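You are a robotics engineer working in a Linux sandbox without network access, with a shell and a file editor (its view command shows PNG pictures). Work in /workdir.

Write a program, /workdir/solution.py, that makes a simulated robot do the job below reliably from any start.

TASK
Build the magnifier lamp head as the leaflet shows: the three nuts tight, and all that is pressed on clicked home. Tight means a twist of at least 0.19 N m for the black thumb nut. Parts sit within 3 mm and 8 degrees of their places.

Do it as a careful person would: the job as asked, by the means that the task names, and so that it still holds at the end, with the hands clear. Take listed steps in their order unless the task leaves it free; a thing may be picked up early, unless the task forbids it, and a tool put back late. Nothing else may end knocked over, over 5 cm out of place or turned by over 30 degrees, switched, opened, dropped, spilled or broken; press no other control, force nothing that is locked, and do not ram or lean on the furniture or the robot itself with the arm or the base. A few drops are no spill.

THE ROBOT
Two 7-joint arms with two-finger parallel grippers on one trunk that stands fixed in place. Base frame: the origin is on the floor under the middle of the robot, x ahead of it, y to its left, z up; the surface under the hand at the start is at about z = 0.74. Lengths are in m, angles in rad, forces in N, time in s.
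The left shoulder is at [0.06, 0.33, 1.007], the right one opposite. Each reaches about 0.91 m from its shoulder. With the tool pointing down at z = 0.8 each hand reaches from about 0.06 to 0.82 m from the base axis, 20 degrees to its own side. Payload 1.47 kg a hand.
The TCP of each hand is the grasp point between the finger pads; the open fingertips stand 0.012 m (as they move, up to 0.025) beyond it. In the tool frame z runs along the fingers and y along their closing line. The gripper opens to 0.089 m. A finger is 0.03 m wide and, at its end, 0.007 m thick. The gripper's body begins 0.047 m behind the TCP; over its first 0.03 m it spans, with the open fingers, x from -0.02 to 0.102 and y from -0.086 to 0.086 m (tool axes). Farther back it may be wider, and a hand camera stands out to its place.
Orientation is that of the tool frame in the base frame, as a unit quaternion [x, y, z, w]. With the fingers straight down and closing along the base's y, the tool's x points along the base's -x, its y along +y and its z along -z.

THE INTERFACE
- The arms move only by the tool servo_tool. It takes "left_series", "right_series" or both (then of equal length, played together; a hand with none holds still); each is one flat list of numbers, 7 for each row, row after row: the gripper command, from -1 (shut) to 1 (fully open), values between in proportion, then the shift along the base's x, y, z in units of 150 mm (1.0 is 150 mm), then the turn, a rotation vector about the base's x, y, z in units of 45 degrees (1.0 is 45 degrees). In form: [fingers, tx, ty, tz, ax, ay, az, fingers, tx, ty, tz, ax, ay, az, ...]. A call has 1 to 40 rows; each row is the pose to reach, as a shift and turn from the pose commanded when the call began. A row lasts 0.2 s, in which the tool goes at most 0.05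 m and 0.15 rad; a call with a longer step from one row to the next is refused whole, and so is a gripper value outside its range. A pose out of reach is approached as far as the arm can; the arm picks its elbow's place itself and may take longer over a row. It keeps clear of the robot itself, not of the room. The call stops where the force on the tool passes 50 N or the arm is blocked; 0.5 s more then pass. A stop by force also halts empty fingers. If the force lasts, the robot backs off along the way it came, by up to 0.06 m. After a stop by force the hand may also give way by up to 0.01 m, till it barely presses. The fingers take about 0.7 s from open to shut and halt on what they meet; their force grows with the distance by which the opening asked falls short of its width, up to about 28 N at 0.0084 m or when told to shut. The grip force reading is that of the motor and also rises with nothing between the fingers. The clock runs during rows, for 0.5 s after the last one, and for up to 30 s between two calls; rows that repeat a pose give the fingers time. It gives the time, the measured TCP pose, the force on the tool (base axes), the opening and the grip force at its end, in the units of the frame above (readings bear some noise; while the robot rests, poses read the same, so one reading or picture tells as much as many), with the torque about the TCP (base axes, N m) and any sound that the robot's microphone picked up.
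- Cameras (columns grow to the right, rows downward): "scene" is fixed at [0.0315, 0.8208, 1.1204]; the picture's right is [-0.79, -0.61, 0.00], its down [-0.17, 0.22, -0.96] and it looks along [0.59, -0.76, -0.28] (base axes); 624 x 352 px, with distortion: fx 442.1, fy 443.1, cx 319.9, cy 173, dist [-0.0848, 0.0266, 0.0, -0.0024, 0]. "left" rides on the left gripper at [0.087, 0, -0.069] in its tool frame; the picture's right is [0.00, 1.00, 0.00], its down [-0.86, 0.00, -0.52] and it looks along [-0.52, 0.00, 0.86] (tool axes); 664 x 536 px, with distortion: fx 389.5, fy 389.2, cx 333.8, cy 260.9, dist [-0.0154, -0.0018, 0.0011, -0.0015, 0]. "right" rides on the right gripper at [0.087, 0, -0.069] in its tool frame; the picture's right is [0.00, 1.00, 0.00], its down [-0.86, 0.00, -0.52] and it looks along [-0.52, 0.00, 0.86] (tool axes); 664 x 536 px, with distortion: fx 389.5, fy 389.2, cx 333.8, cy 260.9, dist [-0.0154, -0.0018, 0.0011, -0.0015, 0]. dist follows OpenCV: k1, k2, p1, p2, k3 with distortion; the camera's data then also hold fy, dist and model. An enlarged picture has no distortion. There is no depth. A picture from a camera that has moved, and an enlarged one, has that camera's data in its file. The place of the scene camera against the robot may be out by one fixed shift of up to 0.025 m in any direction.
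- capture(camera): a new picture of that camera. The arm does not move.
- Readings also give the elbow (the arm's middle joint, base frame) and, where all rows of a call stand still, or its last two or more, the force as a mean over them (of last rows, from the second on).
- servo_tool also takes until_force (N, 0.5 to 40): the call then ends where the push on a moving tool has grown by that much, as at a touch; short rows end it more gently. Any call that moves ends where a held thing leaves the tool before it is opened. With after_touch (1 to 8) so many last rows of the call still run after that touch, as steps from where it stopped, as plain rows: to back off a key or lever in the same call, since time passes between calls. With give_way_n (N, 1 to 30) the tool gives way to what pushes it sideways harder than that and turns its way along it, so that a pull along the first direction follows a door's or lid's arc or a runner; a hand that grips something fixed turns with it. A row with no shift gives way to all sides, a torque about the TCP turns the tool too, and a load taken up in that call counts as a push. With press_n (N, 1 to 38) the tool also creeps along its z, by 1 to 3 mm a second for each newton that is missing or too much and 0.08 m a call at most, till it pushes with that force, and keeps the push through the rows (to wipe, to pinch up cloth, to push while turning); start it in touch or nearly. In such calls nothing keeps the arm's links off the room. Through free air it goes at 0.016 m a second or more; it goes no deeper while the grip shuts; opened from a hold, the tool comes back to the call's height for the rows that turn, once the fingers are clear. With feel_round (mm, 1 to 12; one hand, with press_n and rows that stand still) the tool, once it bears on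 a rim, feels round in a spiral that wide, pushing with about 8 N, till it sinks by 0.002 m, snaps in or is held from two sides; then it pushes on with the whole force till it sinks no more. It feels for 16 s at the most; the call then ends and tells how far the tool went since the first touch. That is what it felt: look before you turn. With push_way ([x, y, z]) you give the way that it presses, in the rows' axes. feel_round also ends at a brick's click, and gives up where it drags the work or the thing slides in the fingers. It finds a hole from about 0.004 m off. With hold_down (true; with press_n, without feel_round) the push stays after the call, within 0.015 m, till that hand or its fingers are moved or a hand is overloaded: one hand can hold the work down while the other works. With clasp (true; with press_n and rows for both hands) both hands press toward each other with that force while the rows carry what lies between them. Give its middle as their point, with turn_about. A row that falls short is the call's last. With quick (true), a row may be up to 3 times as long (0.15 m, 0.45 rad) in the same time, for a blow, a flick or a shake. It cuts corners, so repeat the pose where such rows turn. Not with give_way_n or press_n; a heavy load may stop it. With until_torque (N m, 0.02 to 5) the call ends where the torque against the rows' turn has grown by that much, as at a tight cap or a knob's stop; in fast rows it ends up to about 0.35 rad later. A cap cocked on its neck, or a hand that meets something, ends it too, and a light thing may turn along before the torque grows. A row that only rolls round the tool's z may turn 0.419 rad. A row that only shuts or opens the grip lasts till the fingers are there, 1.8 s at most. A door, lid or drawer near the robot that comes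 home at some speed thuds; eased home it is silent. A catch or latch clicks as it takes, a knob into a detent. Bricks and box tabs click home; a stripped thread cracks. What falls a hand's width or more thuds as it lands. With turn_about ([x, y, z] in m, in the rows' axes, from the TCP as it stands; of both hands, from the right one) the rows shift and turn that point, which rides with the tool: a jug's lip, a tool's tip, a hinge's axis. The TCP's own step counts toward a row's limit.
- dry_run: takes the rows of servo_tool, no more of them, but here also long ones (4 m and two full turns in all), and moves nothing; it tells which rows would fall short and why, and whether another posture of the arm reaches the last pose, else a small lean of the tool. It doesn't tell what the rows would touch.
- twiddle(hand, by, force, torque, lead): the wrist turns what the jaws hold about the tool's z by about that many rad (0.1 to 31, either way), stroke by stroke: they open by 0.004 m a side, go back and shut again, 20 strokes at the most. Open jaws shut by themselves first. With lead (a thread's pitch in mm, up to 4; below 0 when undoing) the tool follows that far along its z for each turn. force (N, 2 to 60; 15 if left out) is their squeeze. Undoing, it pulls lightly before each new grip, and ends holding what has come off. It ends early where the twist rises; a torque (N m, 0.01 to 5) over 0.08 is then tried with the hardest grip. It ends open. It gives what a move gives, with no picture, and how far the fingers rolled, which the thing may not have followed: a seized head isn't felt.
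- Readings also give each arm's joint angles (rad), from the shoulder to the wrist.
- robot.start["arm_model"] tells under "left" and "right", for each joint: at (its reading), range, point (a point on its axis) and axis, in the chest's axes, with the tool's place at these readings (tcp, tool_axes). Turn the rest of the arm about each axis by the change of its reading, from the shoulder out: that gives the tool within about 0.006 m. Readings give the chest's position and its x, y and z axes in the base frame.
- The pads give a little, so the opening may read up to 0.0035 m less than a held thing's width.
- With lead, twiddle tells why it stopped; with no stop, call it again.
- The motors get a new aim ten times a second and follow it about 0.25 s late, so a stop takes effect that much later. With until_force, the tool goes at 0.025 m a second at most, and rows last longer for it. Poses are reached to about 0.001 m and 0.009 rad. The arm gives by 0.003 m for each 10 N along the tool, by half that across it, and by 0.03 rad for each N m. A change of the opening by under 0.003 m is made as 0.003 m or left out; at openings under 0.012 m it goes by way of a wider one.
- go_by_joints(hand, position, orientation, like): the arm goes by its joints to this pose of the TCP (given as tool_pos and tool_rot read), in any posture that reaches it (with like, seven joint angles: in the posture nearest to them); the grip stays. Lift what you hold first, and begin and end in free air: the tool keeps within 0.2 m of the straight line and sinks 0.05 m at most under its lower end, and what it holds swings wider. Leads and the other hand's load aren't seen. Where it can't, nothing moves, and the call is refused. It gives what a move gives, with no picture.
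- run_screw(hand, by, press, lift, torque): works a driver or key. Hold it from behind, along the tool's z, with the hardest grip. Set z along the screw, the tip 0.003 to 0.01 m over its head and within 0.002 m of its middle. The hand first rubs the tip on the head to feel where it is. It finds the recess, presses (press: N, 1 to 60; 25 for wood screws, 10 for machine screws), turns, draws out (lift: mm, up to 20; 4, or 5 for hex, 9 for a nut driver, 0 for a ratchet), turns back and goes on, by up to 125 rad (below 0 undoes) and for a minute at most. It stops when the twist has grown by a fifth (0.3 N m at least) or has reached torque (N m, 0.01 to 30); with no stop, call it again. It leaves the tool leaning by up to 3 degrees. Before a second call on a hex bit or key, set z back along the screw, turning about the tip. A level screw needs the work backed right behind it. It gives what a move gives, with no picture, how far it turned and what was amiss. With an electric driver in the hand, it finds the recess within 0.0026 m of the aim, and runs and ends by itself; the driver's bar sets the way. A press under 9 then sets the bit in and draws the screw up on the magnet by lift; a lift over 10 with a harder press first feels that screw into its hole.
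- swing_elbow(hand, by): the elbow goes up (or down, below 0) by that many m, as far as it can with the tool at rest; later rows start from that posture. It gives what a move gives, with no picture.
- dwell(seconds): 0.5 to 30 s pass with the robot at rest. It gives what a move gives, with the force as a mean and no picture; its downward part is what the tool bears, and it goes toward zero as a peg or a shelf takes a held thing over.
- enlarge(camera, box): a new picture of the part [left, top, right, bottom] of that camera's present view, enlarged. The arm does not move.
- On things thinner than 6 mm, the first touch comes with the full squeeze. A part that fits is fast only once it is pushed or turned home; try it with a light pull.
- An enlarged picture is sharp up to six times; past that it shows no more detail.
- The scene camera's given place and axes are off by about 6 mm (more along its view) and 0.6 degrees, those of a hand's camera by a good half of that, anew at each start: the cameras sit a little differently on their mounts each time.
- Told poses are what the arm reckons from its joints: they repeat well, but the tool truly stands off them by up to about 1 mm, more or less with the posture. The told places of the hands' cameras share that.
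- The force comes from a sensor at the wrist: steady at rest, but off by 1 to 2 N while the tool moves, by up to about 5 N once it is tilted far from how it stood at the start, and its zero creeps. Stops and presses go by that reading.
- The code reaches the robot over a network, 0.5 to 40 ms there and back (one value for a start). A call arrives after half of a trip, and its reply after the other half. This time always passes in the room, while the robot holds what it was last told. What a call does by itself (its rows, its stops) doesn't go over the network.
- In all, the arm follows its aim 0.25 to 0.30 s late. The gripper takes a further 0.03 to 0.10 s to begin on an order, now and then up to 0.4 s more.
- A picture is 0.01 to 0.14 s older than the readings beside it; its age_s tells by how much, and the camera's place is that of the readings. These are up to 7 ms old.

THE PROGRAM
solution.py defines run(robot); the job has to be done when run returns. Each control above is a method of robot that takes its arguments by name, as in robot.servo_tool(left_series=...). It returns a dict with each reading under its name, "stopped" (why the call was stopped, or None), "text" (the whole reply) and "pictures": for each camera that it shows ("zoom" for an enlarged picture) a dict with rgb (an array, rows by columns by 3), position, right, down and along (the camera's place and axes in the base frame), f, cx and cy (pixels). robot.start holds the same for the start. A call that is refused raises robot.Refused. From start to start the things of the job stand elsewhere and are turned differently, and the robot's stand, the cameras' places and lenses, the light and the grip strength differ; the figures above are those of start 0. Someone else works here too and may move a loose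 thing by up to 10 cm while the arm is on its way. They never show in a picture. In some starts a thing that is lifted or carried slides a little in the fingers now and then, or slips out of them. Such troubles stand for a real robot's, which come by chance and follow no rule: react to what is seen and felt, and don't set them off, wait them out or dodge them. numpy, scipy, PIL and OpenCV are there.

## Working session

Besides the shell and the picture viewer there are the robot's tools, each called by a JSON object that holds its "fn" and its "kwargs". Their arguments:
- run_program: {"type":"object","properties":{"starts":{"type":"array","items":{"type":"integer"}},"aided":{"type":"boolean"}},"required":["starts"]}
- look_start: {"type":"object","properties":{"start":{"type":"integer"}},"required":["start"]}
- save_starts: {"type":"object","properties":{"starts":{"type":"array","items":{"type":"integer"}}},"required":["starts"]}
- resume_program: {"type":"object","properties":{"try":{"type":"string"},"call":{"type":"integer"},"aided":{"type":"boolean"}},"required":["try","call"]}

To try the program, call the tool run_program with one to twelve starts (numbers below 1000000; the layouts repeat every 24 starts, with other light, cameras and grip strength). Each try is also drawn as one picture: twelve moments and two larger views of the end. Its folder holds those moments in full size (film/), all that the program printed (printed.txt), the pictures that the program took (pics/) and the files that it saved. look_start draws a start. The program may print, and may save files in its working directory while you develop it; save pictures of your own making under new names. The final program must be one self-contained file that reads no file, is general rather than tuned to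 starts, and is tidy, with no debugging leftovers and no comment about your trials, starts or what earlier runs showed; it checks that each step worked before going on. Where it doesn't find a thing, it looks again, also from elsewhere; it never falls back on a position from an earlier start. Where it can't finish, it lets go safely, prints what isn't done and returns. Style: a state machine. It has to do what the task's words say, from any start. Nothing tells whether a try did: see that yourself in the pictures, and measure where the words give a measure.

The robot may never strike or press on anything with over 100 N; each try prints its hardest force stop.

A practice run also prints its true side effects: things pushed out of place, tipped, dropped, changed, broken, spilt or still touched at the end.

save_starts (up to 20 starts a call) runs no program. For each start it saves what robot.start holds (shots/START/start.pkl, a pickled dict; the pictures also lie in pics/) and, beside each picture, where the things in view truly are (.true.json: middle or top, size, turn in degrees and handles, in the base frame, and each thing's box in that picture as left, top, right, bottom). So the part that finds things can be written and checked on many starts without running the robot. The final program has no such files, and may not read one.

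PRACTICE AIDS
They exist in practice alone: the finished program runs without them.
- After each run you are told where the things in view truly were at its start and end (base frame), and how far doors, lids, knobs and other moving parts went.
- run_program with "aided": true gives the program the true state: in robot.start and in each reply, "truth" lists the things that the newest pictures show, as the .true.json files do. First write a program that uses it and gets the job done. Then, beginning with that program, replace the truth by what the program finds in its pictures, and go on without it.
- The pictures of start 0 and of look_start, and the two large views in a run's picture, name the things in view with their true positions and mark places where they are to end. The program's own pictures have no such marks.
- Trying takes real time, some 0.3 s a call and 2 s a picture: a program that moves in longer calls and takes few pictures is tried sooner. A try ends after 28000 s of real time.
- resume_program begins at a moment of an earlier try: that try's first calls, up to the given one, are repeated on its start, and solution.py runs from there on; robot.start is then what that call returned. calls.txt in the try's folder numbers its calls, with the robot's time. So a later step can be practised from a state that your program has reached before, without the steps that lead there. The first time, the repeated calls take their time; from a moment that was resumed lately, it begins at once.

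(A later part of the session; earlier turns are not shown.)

```bash
cd /workdir; ls; wc -l src/*; cat dev/build.sh; cat dev/hooks.py
```

```text
dev
lib0.py
lib1.py
mont.py
pics
runs
shots
solution.py
src
src_bak_2233
start0
   259 src/a_geometry.py
   239 src/b_parts.py
   445 src/c_vision.py
   358 src/d_arm.py
   218 src/e_bench.py
   267 src/f_plans.py
   610 src/g_job.py
  2396 total
#!/bin/bash
# usage: build.sh [final] | build.sh "STEPS" LIMIT VERBOSE [extra patch file]
cd /workdir
if [ "$1" = final ]; then cat src/[a-z]_*.py > solution.py; else
(cat src/[a-z]_*.py; echo; echo "STEPS=${1:-None}; LIMIT=${2:-4000}; VERBOSE=${3:-0}"; cat dev/hooks.py $4) > solution.py; fi
python3 -c "import ast;ast.parse(open('solution.py').read())" && (python3 -m pyflakes solution.py 2>/dev/null | head); wc -l solution.py


# ===== development hooks =====
import pickle, time as _time, traceback
MAXSET = 4
STARTS = {(0.468, 0.257, 0.997): 3, (0.412, 0.211, 1.097): 8, (0.453, 0.246, 1.016): 5, (0.456, 0.081, 1.023): 17, (0.363, 0.144, 1.086): 9, (0.443, 0.137, 1.003): 2, (0.462, 0.238, 1.066): 11, (0.415, 0.206, 1.088): 25, (0.381, 0.091, 1.097): 13, (0.451, 0.106, 1.005): 6, (0.442, 0.137, 1.019): 14, (0.381, 0.091, 1.078): 19, (0.465, 0.287, 1.018): 24, (0.423, 0.188, 1.004): 7, (0.424, 0.186, 1.007): 0, (0.411, 0.211, 1.048): 10, (0.365, 0.142, 1.082): 18, (0.367, 0.136, 1.09): 15, (0.447, 0.122, 1.043): 12, (0.461, 0.031, 1.013): 16, (0.42, 0.194, 1.043): 4, (0.439, 0.148, 1.015): 1}
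np.set_printoptions(precision=1, suppress=True, linewidth=200)
_LOG = open('log.txt', 'w'); _VIEWS = []; _J = {}
def L(*a):
    j = _J.get('job'); t = j.arms[0].readings['time_s'] if j else 0
    print(f'{t:7.1f}', *a, file=_LOG, flush=True)
def ps(p): return f"{p.p*1e3} tilt {p.tilt/DEG:.1f} az {azimuth(p.R[:,2])/DEG:.0f} yaw {p.yaw/DEG:.1f}"
def truth_of(name, near):
    if not _J['aided']: return ''
    ts = [t for t in _J['truth'] if name.split()[-1] in t['name'] and name.split()[0] in t['name']]
    t = min(ts, key=lambda t: np.linalg.norm(np.subtract(t['centre'], near)), default=None)
    return f"TRUE {np.array(t['centre'])*1e3} T{t['tilt']} y{t['yaw']}" if t else 'TRUE none'
class Rb:
    def __init__(s, r): s.r = r; s.n = 0
    def __getattr__(s, n):
        f = getattr(s.r, n)
        if n in ('Refused', 'start'): return f
        def g(**k):
            s.n += 1
            try: r = f(**k)
            except s.r.Refused as e: L('   REFUSED', n, str(e)[:200]); raise
            if r.get('truth') and n == 'enlarge': _J['truth'] = r['truth']
            if n == 'go_by_joints': L('   JOINTS', k['hand'], r['stopped'])
            if n == 'swing_elbow': L('   swing', k['hand'], r[k['hand'] + '_elbow'], round(r[k['hand'] + '_joint angles'][6] / DEG), r['stopped'])
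            if n == 'dry_run':
                if 'fall short' in r['text']: L('   dry', r['text'][:110].replace('\n', '|').replace(' hand would fall short:',''))
                return r
            ex = ' | '.join(l for l in r['text'].split('\n') if not l.startswith(('left_', 'right_', 'chest', 'time_s', 'left joints', 'right joints', 'stops so far')))
            opts = {a: b for a, b in k.items() if not a.endswith('series') and a not in ('push_way', 'give_way_n', 'turn_about')}
            if n == 'servo_tool' and (ex or 'press_n' in opts or VERBOSE):
                for h in ('left', 'right'):
                    if h + '_series' in k: L(f'   #{s.n}', h[0], opts, np.array(r[h + '_tool_pos']) * 1e3, 'F', r[h + '_contact_force'], 'Tz', r[h + '_torque'][2], 'gap', r[h + '_finger_gap'], ex.replace("the force on the tool changed by as much as was asked; the commanded pos","TOUCH")[:(60 if "TOUCH" in ex or "changed by" in ex else 150)])
            return r
        return g
def _wrap(cls, name, after):
    f = getattr(cls, name)
    def g(self, *a, **k):
        t = _time.process_time(); r = f(self, *a, **k); after(self, r, _time.process_time() - t, *a, **k); return r
    setattr(cls, name, g)
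_View = View.__init__
def _vinit(self, picture, camera, tool, gap):
    _View(self, picture, camera, tool, gap); self.n = len(_VIEWS)
    _VIEWS.append(dict(pic={**picture, 'rgb': cv2.imencode('.jpg', picture['rgb'], [1, 97])[1]}, mount=(camera.mount.p, camera.mount.R), corr=(camera.correction.p, camera.correction.R), balance=camera.balance, gap=gap, tool=(tool.p, tool.R), state=_J.get('state'), truth=_J.get('truth'), side=_J['job'].arm.side if 'job' in _J else None))
View.__init__ = _vinit
_fit = fit
def fit(views, shape, pose, *a, **k):
    r = _fit(views, shape, pose, *a, **k)
    import sys
    who = sys._getframe(1).f_code.co_name
    if who in ('refit', 'pick', 'recognise'):
        d = (r.pose @ shape.middle - pose @ shape.middle) * 1e3; w = turn_vector(r.pose.R @ pose.R.T) / DEG
        if who == 'see_hold': d, w = d @ views[0].tool.R, w @ views[0].tool.R
        L('  fit', who, [v.n for v in views], f'{r.matched}/{r.visible}', 'moved', d, w, 'at', r.pose @ shape.middle * 1e3 if shape not in (HOUSING, HOODED_HOUSING) else r.pose.p * 1e3)
        _VIEWS[views[0].n].setdefault('fits', []).append((who, [v.n for v in views], next((k.name for k in KINDS if k.shape is shape), 'housing'), r.pose.p, r.pose.R))
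    return r
_wrap(Bench, 'recognise', lambda s, r, t, views, th, *a: L('  recognise', th.kind.name, [v.n for v in views], r and (r @ th.kind.shape.middle * 1e3, round(r.tilt / DEG, 1), round(r.yaw / DEG, 1)), 'was', th.middle * 1e3, truth_of(th.kind.name, th.middle), f'{t:.1f}s'))
_wrap(Bench, 'take_stock', lambda s, r, t, views, *a: L('  stock', [v.n for v in views], ' '.join(f"{th.kind.name[:6]}({th.middle[0]*1e3:.0f},{th.middle[1]*1e3:.0f})" for th in s.things), 'housing', ps(s.housing), 'mat', s.mat[1].p * 1e3, s.mat[0].solids[0].high * 1e3, round(s.mat[1].yaw / DEG, 2), f'{t:.1f}s'))
def _plan(s, p, t, *a):
    L('  plan', p and f"{p.arm.side} merit {p.merit:.2f} w {p.width*1e3:.0f} pick {p.pick.p*1e3} pitch {pitch_of(p.pick.R)/DEG:.0f} twist {p.arm.twist_at(p.pick)/DEG:.0f} spin {p.spin and round(p.spin/DEG)} rest {p.finishers and round(p.release_pitch/DEG)}", f'{t:.1f}s')
_wrap(Planner, 'to_seat', _plan); _wrap(Planner, 'to_rest', _plan)
_roll = Arm.roll
def _r(s, angle, *a, **k):
    y, F0, T0 = s.pose.yaw, s.force, s.reading('torque')[2]
    _roll(s, angle, *a, **k)
    if 'until_torque' in k: L('  stroke', round(wrap(y - s.pose.yaw) / DEG, 1), s.pose.p * 1e3, F0, T0, s.force, s.reading('torque')[2], s.gap, 'STOP' if s.stopped else '')
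Arm.roll = _r
_wrap(Arm, 'push', lambda s, r, t, f: L('  pushed', f, s.pose.p * 1e3, s.force, s.snapped, 'height %.1f' % _J['job'].height() if _J['job'].carrying else ''))
_wrap(Arm, 'touch_down', lambda s, r, t, d, f: L('  touch', f, s.pose.p * 1e3, s.force, 'height %.1f' % _J['job'].height() if _J['job'].carrying and _J['state'] == 'INSERT' else ''))
_tick = Job.tick_off
def _t(s):
    k, m = s.seat.kind, s.bench.housing @ s.seat.pose() @ s.seat.kind.shape.middle
    if _J['aided'] and k.fixing in (Fixing.PRESSED, Fixing.PRESSED_BY_BOTH): s.arm.rise(); s.arm.look(); L('  DONE', k.name, m * 1e3, truth_of(k.name, m))
    r = _tick(s)
    if STEPS: s.bench.things = _J.pop('keep', s.bench.things)
    return r
def _t2(s):
    _J['keep'] = [t for t in s.bench.things if t is not s.thing and any(q.kind is t.kind and q not in s.bench.seated and q is not s.seat for q in LEAFLET)]
    return _t(s)
Job.tick_off = _t2
def run(robot):
    rb = Rb(robot); job = Job(rb); _J.update(job=job, aided='truth' in robot.start, truth=[])
    start = STARTS[min(STARTS, key=lambda k: np.linalg.norm(np.subtract(k, robot.start['left_tool_pos'])))]
    _J['start'] = start
    steps = STEPS.get(start) if isinstance(STEPS, dict) else STEPS
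    if steps:
        job.open_seats = [LEAFLET[i] for i in steps]
        if 3 not in steps: job.twists_due = []
        _ts = Bench.take_stock
        Bench.take_stock = lambda s, views, kinds: _ts(s, views, [k for k in KINDS if any(seat.kind is k and seat not in s.seated for seat in LEAFLET)])
    for st in State:
        if st is State.DONE: continue
        def mk(st, f):
            def g():
                _J['state'] = st.name; a = job.arm
                L(st.name, job.open_seats[0].kind.name if job.open_seats else '', f'#{rb.n}', a.side[0], f'tw {a.twist/DEG:.0f}/{a.twist_at(a.pose)/DEG:.0f} elbow {a.reading("elbow")[2]:.2f}', a.reading('joint angles')[[0, 2, 4]])
                if (a.readings['time_s'] > LIMIT or job.setbacks > MAXSET) and st not in (State.FINISH, State.GIVE_UP): return State.FINISH
                try: return f()
                except Trouble as e: L('TROUBLE', e); raise
            return g
        setattr(job, st.name.lower(), mk(st, getattr(job, st.name.lower())))
    try: job.run(); print('open', len(job.open_seats), 'slack', len(job.twists_due))
    except Exception: L(traceback.format_exc()); print(traceback.format_exc()[-600:])
    finally:
        pickle.dump(_VIEWS, open('views.pkl', 'wb')); print('time', job.arms[0].readings['time_s'], 'calls', rb.n, 'views', len(_VIEWS))
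def nuts_true(job):
    if not _J['aided']: return ''
    out = []
    for at in STUDS:
        p = job.bench.housing @ (np.array([*at, 40]) * MM)
        t = [q for q in _J['truth'] if 'nut' in q['name'] and apart(q['centre'], p) < 0.01]
        out.append(f"{t[0]['yaw']:.0f}/{t[0]['centre'][2]*1e3:.0f}" if t else '-')
    return ' '.join(out)
_wr = Job.wrench_nut
def _w(s, seat, flip):
    tw = []; roll = s.arm.roll
    def r(a, **k):
        roll(a, **k); tw.append(round(100 * (s.arm.reading("torque")[2] - s.arm.idle_torque - np.cross(k['turn_about'], s.arm.force)[2])))
    s.arm.roll = r; before = nuts_true(s)
    try: res = _wr(s, seat, flip)
    finally: del s.arm.roll
    if _J['aided']: s.arm.look()
    L('  wrench', LEAFLET.index(seat) - 3, tw, round(res, 2), 'nuts', before, '->', nuts_true(s)); return res
Job.wrench_nut = _w
_fh = fit_held
def fit_held(view, kind, expected):
    t = _time.process_time(); r = _fh(view, kind, expected); m = kind.shape.middle
    L('  fit see_hold', [view.n], f'{r.matched}/{r.visible}', 'moved', (r.pose @ m - expected @ m) * 1e3 @ view.tool.R, turn_vector(r.pose.R @ expected.R.T) / DEG @ view.tool.R, f'{_time.process_time() - t:.1f}s', truth_of(kind.name, expected @ m), 'seen', r.pose @ m * 1e3)
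    _VIEWS[view.n].setdefault('fits', []).append(('see_hold', [view.n], kind.name, r.pose.p, r.pose.R)); _VIEWS[view.n]['expected'] = (kind.name, expected.p, expected.R)
    return r
_wrap(Arm, 'feel_height', lambda s, r, t, p: L('  height error', s.side, round(s.height_error * 1e3, 1)))
```

```bash
cd /workdir; cat src/g_job.py
```

```text
# ---------------------------------------------------------------------------------------------
# The state machine
# ---------------------------------------------------------------------------------------------

SNUG_TORQUE = 0.11
TIGHT_TORQUE = 0.2
AMPLE_TORQUE = 0.265
THREAD_PITCH = 1.0
NUT_OPENING = 30 * MM
MOST_SETBACKS = 10
MOST_PICKS = 10


class State(enum.Enum):
    """Each state is worked by the method of Job with its name, which gives the next state."""
    EXPLORE = enum.auto()
    CALIBRATE = enum.auto()
    SURVEY = enum.auto()
    DRAW_NEAR = enum.auto()
    CHOOSE = enum.auto()
    INSPECT = enum.auto()
    DECIDE = enum.auto()
    PICK = enum.auto()
    SET_DOWN = enum.auto()
    ALIGN = enum.auto()
    INSERT = enum.auto()
    RUN_DOWN = enum.auto()
    TIGHTEN = enum.auto()
    PRESS = enum.auto()
    PRESS_WITH_BOTH = enum.auto()
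    TICK_OFF = enum.auto()
    RECOVER = enum.auto()
    GIVE_UP = enum.auto()
    FINISH = enum.auto()
    DONE = enum.auto()


FASTENING = {Fixing.SCREWED: State.RUN_DOWN, Fixing.PRESSED: State.PRESS,
             Fixing.PRESSED_BY_BOTH: State.PRESS_WITH_BOTH}


class Job:
    def __init__(self, robot):
        readings = dict(robot.start)
        self.robot = robot
        self.arms = [Arm(robot, side, readings) for side in ("left", "right")]
        self.arms[0].partner, self.arms[1].partner = self.arms[::-1]
        self.uncalibrated = list(self.arms)
        self.bench = self.planner = None
        self.open_seats = list(LEAFLET)
        self.twists_due = [(seat, hard) for hard in (False, True, True, True)
                           for seat in LEAFLET if seat.kind is NUT]
        self.thing = self.plan = None
        self.inspector = None
        self.second_opinion = False
        self.carrying = False
        self.setbacks = self.picks = 0

    def run(self):
        state = State.EXPLORE
        while state is not State.DONE:
            try:
                state = getattr(self, state.name.lower())()
            except (Trouble, self.robot.Refused) as trouble:
                state = self.setback(state, trouble)

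    def setback(self, state, trouble):
        print(f"{state.name}: {trouble}")
        self.setbacks += 1
        if state is State.FINISH and self.setbacks > MOST_SETBACKS:
            return State.DONE
        if state is State.GIVE_UP:
            return State.FINISH
        return State.GIVE_UP if self.setbacks > MOST_SETBACKS else State.RECOVER

    @property
    def seat(self):
        return self.open_seats[0]

    @property
    def target(self):
        return self.bench.housing @ self.seat.pose().p

    def use(self, arm):
        """Gives the bench to this arm; the other one gets out of its way."""
        arm.partner.park()
        self.arm = arm
        return arm

    def nearest_arm(self, point):
        return min(self.arms, key=lambda arm: apart(point, arm.shoulder) - 0.03 * (arm is self.arm))

    # Getting to know the bench

    def explore(self):
        """Finds the housing anywhere in front of the robot."""
        for (x, y), arm in itertools.product(((0.36, 0.1), (0.25, 0.1), (0.5, 0.25)), self.arms):
            self.use(arm).travel(Pose((x, y * arm.sign, 1.05), attitude(np.pi + 0.15 * arm.sign)))
            chart = Chart((x - 0.15, -0.45), (x + 0.55, 0.45))
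            for guess in chart.search([arm.look()], HOUSING, MAT_Z)[:2]:
                arm.travel(arm.vantage(guess.p, -120 * DEG * arm.sign, 0.17))
                result = find_housing([arm.look()], guess, loose=True)
                if result:
                    self.bench = Bench(level((*result.pose.p[:2], MAT_Z), result.pose.yaw))
                    self.planner = Planner(self.bench, self.arms)
                    return State.CALIBRATE
        raise Trouble("the housing is not in sight")

    def calibrate(self):
        """Learns how high each hand truly is, how its camera sits, and that one's colour cast."""
        for arm in sorted(self.uncalibrated, key=lambda arm: arm is not self.arm):
            self.use(arm).feel_height(self.bench.housing.p)
            centre = self.bench.housing.p + 0.01 * UP
            aside = np.cross(UP, heading(azimuth(centre - arm.shoulder)))
            stations = [(-130, 0.17, 0.05), (-90, 0.17, -0.05), (-45, 0.10, 0), (0, 0.17, 0),
                        (50, 0.17, 0), (90, 0.10, 0), (130, 0.17, 0)]
            views = []
            for twist, distance, offset in stations[::1 if arm.twist < 0 else -1]:
                arm.travel(arm.vantage(centre + offset * aside, twist * DEG, distance))
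                views.append(arm.look())
            result = calibrate(views, self.bench.housing, [])
            if result is None:
                self.bench = None
                raise Trouble(f"the {arm.side} camera does not see the housing well")
            arm.camera.correction, self.bench.housing = result
            mat = np.concatenate([view.rgb[view.painted(MAT_BLUE) > 0] for view in views])
            gains = MAT_RGB / np.median(mat, axis=0)
            arm.camera.balance = gains / gains.mean()
            self.uncalibrated.remove(arm)
        return State.SURVEY

    def survey(self):
        """Looks over the whole bench; after a setback from other sides."""
        centre = self.bench.mat[1].p if self.bench.mat else self.bench.housing.p + (0.04, 0, 0)
        swing = 25 * DEG * (0, 1, -1)[self.setbacks % 3]
        views = []
        for arm in sorted(self.arms, key=lambda arm: arm is not self.arm):
            self.use(arm)
            way = 1 if arm.twist < 0 else -1
            for offset, twist in ((0.35, -90), (0.11, -90), (0.11, 90), (0.35, 90)):
                point = centre + (-0.02, offset * arm.sign, 0)
                arm.travel(arm.vantage(point, way * twist * DEG + swing, 0.25))
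                views.append(arm.look())
        if self.bench.mat is None:
            self.bench.find_mat(views)
        else:
            self.relocate(views)
        kinds = list(dict.fromkeys(seat.kind for seat in self.open_seats))
        self.bench.take_stock(views, kinds)
        if self.picks:
            self.bench.things.append(Thing(self.seat.kind, self.bench.housing @ self.seat.pose()))
        return State.DRAW_NEAR

    def relocate(self, views):
        """Finds the housing anew, in case that it has been moved."""
        bench = self.bench
        for guess in [bench.housing, *bench.chart().search(views, HOUSING, MAT_Z)[:2]]:
            arm = self.use(self.nearest_arm(guess.p))
            arm.travel(arm.vantage(guess.p, 0.0, 0.15))
            near = level(guess.p, bench.housing.yaw)
            cover = [(shape, near @ bench.housing.inverse() @ at) for shape, at in bench.cover()]
            result = find_housing([arm.look()], near, cover)
            if result:
                bench.housing = level(result.pose.p, result.pose.yaw)
                return
        raise Trouble("the housing is not in sight")

    def draw_near(self):
        """Pulls the housing by its rim where a stud is too far for an upright hand."""
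        bench = self.bench
        shift = self.planner.for_drawing_near() if self.twists_due else None
        if shift is None:
            return State.CHOOSE
        arm = self.use(self.nearest_arm(bench.housing.p + 10 * shift))
        arm.opening = 0.016

        def pinch():
            corner = np.array([-16, 98.8, 20.5]) * MM
            spin = azimuth(shift) - np.pi / 2
            return level(bench.housing.p, spin) @ tool_at(corner, 0.0, 4 * MM)

        arm.travel(arm.overhead(pinch()))
        bench.locate([arm.look()])
        arm.approach(pinch().shifted(0.012 * UP))
        arm.settle(pinch().shifted(0.012 * UP), 0.6 * MM)
        arm.approach(pinch())
        arm.grip(0.0)
        arm.shift(shift * (1 + 1.5 * MM / np.linalg.norm(shift)), 3 * MM, until_force=20)
        arm.grip(0.016)
        arm.rise()
        before, bench.housing = bench.housing, bench.housing.shifted(shift)
        bench.locate([arm.look()])
        if apart(before.p, bench.housing.p) < 0.5 * np.linalg.norm(shift):
            raise Trouble("the housing did not come along")
        return State.DRAW_NEAR

    # Fetching a part

    def choose(self):
        """Takes up the next step of the leaflet."""
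        if self.twists_due and not any(seat.kind is NUT for seat in self.open_seats):
            return State.TIGHTEN
        if not self.open_seats:
            return State.FINISH
        things = [thing for thing in self.bench.things if thing.kind is self.seat.kind]
        if not things:
            raise Trouble(f"no {self.seat.kind.name} is in sight")
        self.thing = min(things, key=lambda thing: (apart(thing.middle, self.target) > 0.012,
                                                    self.bench.doubts(thing)))
        self.inspector = self.nearest_arm(self.thing.middle)
        return State.INSPECT

    def examine(self, arm, thing):
        """Learns how the thing lies; if it is not there, it is struck off the list."""
        shape = thing.kind.shape
        distance = 0.085 if shape.radius < 0.1 else 0.13
        point = thing.middle.copy()
        views = arm.look_round(point, shape.radius + 0.03, distance)
        if apart(point, self.bench.housing.p) < 0.07:
            self.bench.locate(views, [(shape, thing.pose)])
        at_seat = thing.kind is self.seat.kind and apart(point, self.target) < 0.012
        pose = self.bench.recognise(views, thing, self.seat if at_seat else None)
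        if pose is None or self.bench.has_twin(thing, pose @ shape.middle):
            self.bench.things.remove(thing)
            self.bench.phantoms.append(thing)
            return False
        thing.pose, thing.known = pose, True
        if pose.tilt < 3 * DEG:
            thing.pose = level(thing.middle - shape.middle, pose.yaw)
        return True

    def inspect(self):
        arm, thing = self.use(self.inspector), self.thing
        if not self.examine(arm, thing):
            if self.setbacks:
                return State.CHOOSE
            raise Trouble(f"the {thing.kind.name} is not where it was")
        for other in self.bench.unknown_neighbours(thing):
            self.examine(arm, other)
        return State.DECIDE

    def looks_home(self, within):
        """Whether the part was last seen within so many mm of its final height."""
        return self.bench.misfit(self.thing.pose, self.seat)[1] < self.seat.home + within

    def decide(self):
        """Decides what the part needs next."""
        thing, seat = self.thing, self.seat
        if self.bench.sits_in(thing, seat):
            if seat.kind.fixing is Fixing.LAID or (seat.kind is NUT and self.looks_home(1.8)):
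                return State.TICK_OFF
            self.picks += 1
            return FASTENING[seat.kind.fixing] if self.picks <= MOST_PICKS else State.GIVE_UP
        self.plan = (self.planner.to_seat(thing, seat, self.inspector)
                     or self.planner.to_rest(thing, seat))
        if self.plan is None:
            raise Trouble(f"no hand can take the {thing.kind.name}")
        if self.plan.arm is not self.inspector and not self.second_opinion:
            self.inspector, self.second_opinion = self.plan.arm, True
            return State.INSPECT
        self.second_opinion = False
        return State.PICK

    def pick(self):
        plan, thing, bench = self.plan, self.thing, self.bench
        arm, shape = self.use(plan.arm), thing.kind.shape
        self.picks += 1
        if self.picks > MOST_PICKS:
            return State.GIVE_UP
        arm.opening = max(plan.opening, 0.045)
        across = plan.pick.R[:, 1]
        away = UP - across * across[2]
        hover = plan.pick.shifted(away * 0.03)
        arm.travel(arm.overhead(hover))
        arm.approach(hover, 0.01)
        view = arm.look(thing.middle, shape.radius + 0.02)
        result = fit([view], shape, thing.pose, (3, 3, 0.3, 0.5, 0.5, 3), (3, 2, 1, 0.8, 0.8),
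                     bench.scenery())
        if result.share < 0.5 or apart(result.pose.p, thing.pose.p) > 2.5 * MM:
            return State.INSPECT
        arm.opening = plan.opening
        arm.settle(plan.pick.shifted(away * 0.018), 0.7 * MM)
        arm.approach(plan.pick, 2 * MM)
        arm.settle(plan.pick, 0.4 * MM)
        arm.snapped = False
        arm.grip(0.0)
        arm.rest()
        plan.grasp = plan.grasp @ Pose((plan.pick.inverse() @ arm.pose.p) * (1, 0, 1))
        self.carrying = True
        self.feel_hold()
        arm.rise()
        sag = LOAD_Z - (arm.pose @ plan.grasp.inverse() @ shape.points)[:, 2].min()
        if sag > 0:
            arm.shift(UP * sag, 0.013)
        self.feel_hold()
        return State.SET_DOWN if plan.finishers else State.ALIGN

    def holding(self):
        return self.carrying and -3.5 * MM < self.arm.gap - self.plan.width < 2.5 * MM

    def feel_hold(self):
        if not self.holding():
            raise Trouble(f"the fingers hold {self.arm.gap / MM:.1f} mm, not the "
                          f"{self.thing.kind.name}")

    def see_hold(self):
        """Learns from a picture how the thing sits in the fingers, for it may have slid."""
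        self.feel_hold()
        arm, plan, kind = self.arm, self.plan, self.thing.kind
        expected = arm.pose @ plan.grasp.inverse()
        view = arm.look(expected @ kind.shape.middle, kind.shape.radius + 0.012)
        result = fit_held(view, kind, view.tool @ plan.grasp.inverse())
        if result.share < 0.6 - 0.04 * self.setbacks:
            raise Trouble(f"the {kind.name} has moved in the fingers")
        plan.grasp = result.pose.inverse() @ view.tool

    def let_go(self, opening):
        self.thing.pose = self.arm.pose @ self.plan.grasp.inverse()
        self.arm.grip(opening)
        self.carrying = False

    def put_down(self):
        """Sets the held thing on a free spot of the mat."""
        arm, plan, name = self.arm, self.plan, self.thing.kind.name
        for rest in self.planner.rests(plan):
            arm.travel(arm.overhead(rest))
            wrist = arm.wrist_joint(rest, arm.twist)
            if self.bench.wrist_clearance(wrist[None]) > 0 and arm.can_reach([rest]):
                break
        else:
            raise Trouble(f"there is no place to set the {name} down")
        arm.approach(rest.shifted(UP * 12 * MM))
        if not arm.touch_down(20 * MM, 2.5):
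            raise Trouble(f"the {name} does not come down on the mat")
        opening = arm.gap + 10 * MM
        self.let_go(opening - 6 * MM)
        arm.grip(opening)
        arm.straighten()

    def set_down(self):
        thing = self.thing
        self.put_down()
        thing.known = not thing.kind.small
        self.inspector = min(self.arms, key=lambda other: apart(other.shoulder, thing.middle)
                             + apart(other.shoulder, self.target))
        return State.INSPECT

    # Putting a part in

    def goal(self, height):
        return self.planner.at_seat(self.seat, self.plan.spin, self.plan.grasp, height)

    def held(self, view):
        return [(self.thing.kind.shape, view.tool @ self.plan.grasp.inverse())]

    def height(self):
        """How high the held part is in the housing, in mm."""
        return self.bench.misfit(self.arm.pose @ self.plan.grasp.inverse(), self.seat)[1]

    def align(self):
        """Brings the part over its seat, by the pictures."""
        arm, seat, kind = self.arm, self.seat, self.seat.kind
        for _ in range(3):
            before = self.bench.housing
            inward = before.R[:, 0] * min(84 - seat.at[0], 0) * 1.3 * MM
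            arm.travel(arm.overhead(self.goal(seat.mouth).shifted(inward)))
            self.feel_hold()
            view = arm.look()
            self.bench.locate([view], self.held(view))
            if apart(before.p, self.bench.housing.p) < 0.01:
                break
        arm.move(arm.overhead(self.goal(seat.mouth)))
        arm.approach(self.goal(seat.mouth + 8), 0.01)
        self.see_hold()
        view = arm.look()
        self.bench.refit([view], self.held(view))
        goal = self.goal(seat.entered)
        if self.planner.rate(arm, goal, (self.plan.width,), self.thing, -1.5 * MM) == -np.inf:
            raise Trouble(f"the {kind.name} sits badly in the fingers")
        return State.INSERT

    def insert(self):
        """Lowers the part; where it meets the seat's rim, it tries again a little to the side."""
        arm, seat, kind = self.arm, self.seat, self.seat.kind
        offsets = [0 * UP] + [radius * MM * heading((angle + 30 * radius) * DEG)
                              for radius in (1.1, 2.2) for angle in (0, 180, 60, 240, 120, 300)]
        start = seat.mouth + 2.5
        for attempt, offset in enumerate(offsets):
            arm.approach(self.goal(start).shifted(offset), 2 * MM)
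            arm.settle(self.goal(start).shifted(offset))
            self.lower()
            if kind.fixing is Fixing.PRESSED:
                arm.push((9, 17))
                if self.height() < seat.entered:
                    arm.push((24, 31))
            if arm.snapped or self.height() < seat.entered:
                self.let_go(self.plan.width + kind.letting_go)
                if kind is NUT:
                    return State.RUN_DOWN
                self.inspector = arm
                return State.TICK_OFF if arm.snapped else State.INSPECT
            arm.shift(2 * MM * UP)
            if attempt % 3 == 1:
                self.see_hold()
            start = self.height()
        raise Trouble(f"the {kind.name} does not go in")

    def lower(self):
        """Lowers the held part into its seat for as long as a light push takes it farther."""
        for _ in range(3):
            before = self.height()
            self.arm.touch_down((before - self.seat.home + 2) * MM, 3)
            self.feel_hold()
            if self.height() < self.seat.entered or self.height() > before - 0.5:
                return

    def tick_off(self):
        seat = self.open_seats.pop(0)
        spin = (self.bench.housing.inverse() @ self.thing.pose).yaw
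        period = 2 * np.pi / (seat.kind.symmetry or 1)
        self.bench.seated[seat] = seat.pose() @ level(yaw=round(spin / period) * period)
        wanted = [seat.kind for seat in self.open_seats]
        self.bench.things = [thing for thing in self.bench.things
                             if thing is not self.thing and thing.kind in wanted]
        self.setbacks = self.picks = 0
        return State.CHOOSE

    # Screwing

    def stand_at(self, seat):
        """Brings an open hand round the nut; gives the tool's yaw there, from the stud's outward way."""
        def comfort(arm, flip):
            return min(arm.comfort(self.planner.at_nut(seat, flip, end * STROKE / 2))
                       for end in (1, -1)) + 0.1 * (arm is self.arm)

        arm, flip = max(itertools.product(self.arms, (0, np.pi)), key=lambda pair: comfort(*pair))
        self.arm.rise()
        self.use(arm).opening = NUT_OPENING
        arm.travel(arm.overhead(self.planner.at_nut(seat, flip)))
        self.bench.locate([arm.look()])
        arm.approach(self.planner.at_nut(seat, flip).shifted(0.02 * UP), 0.01)
        self.bench.locate([arm.look()])
        arm.settle(self.planner.at_nut(seat, flip).shifted(0.02 * UP), 0.5 * MM)
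        arm.approach(self.planner.at_nut(seat, flip))
        return flip

    def take_nut(self, seat, flip):
        """Grips the nut at the start of a stroke; gives the way from the TCP to the nut's axis."""
        arm, start = self.arm, self.planner.at_nut(seat, flip, STROKE / 2)
        arm.move(start)
        arm.settle(start, 0.8 * MM)
        arm.idle_torque = arm.torque
        arm.grip(0.0)
        if abs(arm.gap - NUT_WIDTH) > 2 * MM:
            raise Trouble("the fingers do not hold the nut")
        return (self.bench.housing @ seat.pose().p - start.p) * (1, 1, 0)

    def spin_nut(self, seat, flip):
        """Turns the nut on by one quick stroke; tells whether it has come to bear."""
        axis = self.take_nut(seat, flip)
        self.arm.roll(-STROKE, 0.14, turn_about=axis.tolist(), until_torque=SNUG_TORQUE)
        bears = self.arm.stopped is not None and self.arm.gap > NUT_WIDTH - 4 * MM
        self.arm.grip(NUT_OPENING)
        return bears

    def wrench_nut(self, seat, flip):
        """Turns the nut on by one stroke of small steps; gives the twist that it has borne.

        A stop by torque would spring back and undo it, so the twist is read after each step.
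        It counts when it is read twice running.
        """
        arm, axis = self.arm, self.take_nut(seat, flip)
        twist = borne = 0.0
        for _ in range(14):
            arm.roll(-STROKE / 14, turn_about=axis.tolist())
            last, twist = twist, arm.torque - arm.idle_torque - np.cross(axis, arm.force)[2]
            borne = max(borne, min(last, twist))
            if borne > AMPLE_TORQUE:
                break
        arm.grip(NUT_OPENING)
        return borne

    def run_down(self):
        """Turns the nut down to just over the clamp, which a nut that pulls alone would tilt."""
        seat = self.seat
        turns = (self.bench.misfit(self.thing.pose, seat)[1] - seat.home - 0.3) / THREAD_PITCH
        flip = self.stand_at(seat)
        for count in range(1, 1 + int(turns * 2 * np.pi / STROKE)):
            if self.spin_nut(seat, flip):
                break
            if count % 10 == 0:
                self.bench.locate([self.arm.look()])
        self.thing.pose = self.bench.housing @ seat.pose()
        self.inspector = self.arm
        return State.INSPECT

    def tighten(self):
        """Turns one nut on.  The nuts take turns: once till they bear, then hard, for some rounds.

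        Fingers too weak for an ample twist go on for a few strokes once the nut is tight.
        """
        seat, hard = self.twists_due[0]
        flip, twists = self.stand_at(seat), []
        for _ in range(20):
            if hard:
                twists.append(self.wrench_nut(seat, flip))
                done = twists[-1] > AMPLE_TORQUE or np.sum(np.greater(twists, TIGHT_TORQUE)) == 3
            else:
                done = self.spin_nut(seat, flip)
            if done:
                self.arm.rise()
                self.twists_due.pop(0)
                return State.CHOOSE
        raise Trouble("a nut does not get tight")

    # Pressing

    def press(self):
        """Presses the part with the fingertips until it clicks home."""
        seat, kind = self.seat, self.seat.kind
        self.arm.rise()
        arm, tool = self.planner.for_press(self.thing, seat, [self.arm, self.arm.partner])
        self.use(arm).opening = WIDE_OPEN
        arm.travel(arm.overhead(tool))
        before = self.bench.housing
        self.bench.locate([arm.look()], [(kind.shape, before @ seat.pose())])
        above = (self.bench.housing @ before.inverse() @ tool).shifted(
            UP * (seat.entered - seat.home + 3) * MM)
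        arm.opening, arm.snapped = kind.straddle, False
        arm.approach(above, 0.01)
        arm.settle(above, 0.6 * MM)
        arm.touch_down((seat.entered - seat.home + 6) * MM, 3)
        arm.push((15, 24, 31, 38))
        arm.rise()
        if not (arm.snapped or self.looks_home(1.0)):
            raise Trouble(f"the {kind.name} does not click home")
        return State.TICK_OFF

    def press_with_both(self):
        """Presses a wide ring home with one hand on each side of it."""
        seat, housing = self.seat, self.bench.housing
        top = seat.entered + 9 + 4
        self.arm.rise()
        for arm in sorted(self.arms, key=lambda arm: arm is not self.arm):
            arm.opening, arm.snapped = 0.0, False
            tip = housing.p + np.array([0, 92 * arm.sign, top]) * MM
            above = Pose(tip + UP * tip_length(0.0), attitude(0.0))
            arm.travel(arm.overhead(above))
            arm.approach(above, 0.01)
            arm.settle(above, 0.8 * MM)
        left, right = self.arms
        for force in (4, 9, 14, 19, 25):
            left.servo({**left.still(4), **right.still(4)}, press_n=force,
                       push_way=(-UP - 0.135 * (left.outward + right.outward)).tolist())
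            if left.snapped:
                break
        for arm in self.arms:
            arm.unload()
        for arm in self.arms:
            arm.rise()
        if not (left.snapped or self.looks_home(1.0)):
            raise Trouble(f"the {seat.kind.name} does not click home")
        return State.TICK_OFF

    # Setbacks and the end

    def put_away(self):
        """Empties the hand: what it still holds is set down on the mat."""
        arm, plan = self.arm, self.plan
        if self.carrying and arm.gap > 2 * MM:
            arm.rise()
            self.thing.pose = arm.pose @ plan.grasp.inverse()
            plan.release_pitch = np.clip(pitch_of(plan.grasp.R), *PITCH_RANGE)
            plan.finishers = [arm]
            self.put_down()
        self.carrying = False
        for arm in self.arms:
            if arm.pose.p[2] < TRAVEL_Z - 4 * MM:
                arm.grip(min(arm.gap + 8 * MM, WIDE_OPEN) if arm.gap > 2 * MM else 0.0)
            arm.straighten()
            arm.opening = WIDE_OPEN

    def recover(self):
        self.put_away()
        if self.bench is None:
            return State.EXPLORE
        return State.CALIBRATE

    def give_up(self):
        self.put_away()
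        return State.FINISH

    def finish(self):
        for arm in self.arms:
            arm.park()
        return State.DONE

    def report(self):
        missing = [f"{seat.kind.name} not fitted" for seat in self.open_seats]
        missing += ["thumb nut not tight"] * len({seat for seat, _ in self.twists_due})
        print("Not done: " + ", ".join(missing) if missing else "The lamp head is built.")


def run(robot):
    job = Job(robot)
    job.run()
    job.report()
```

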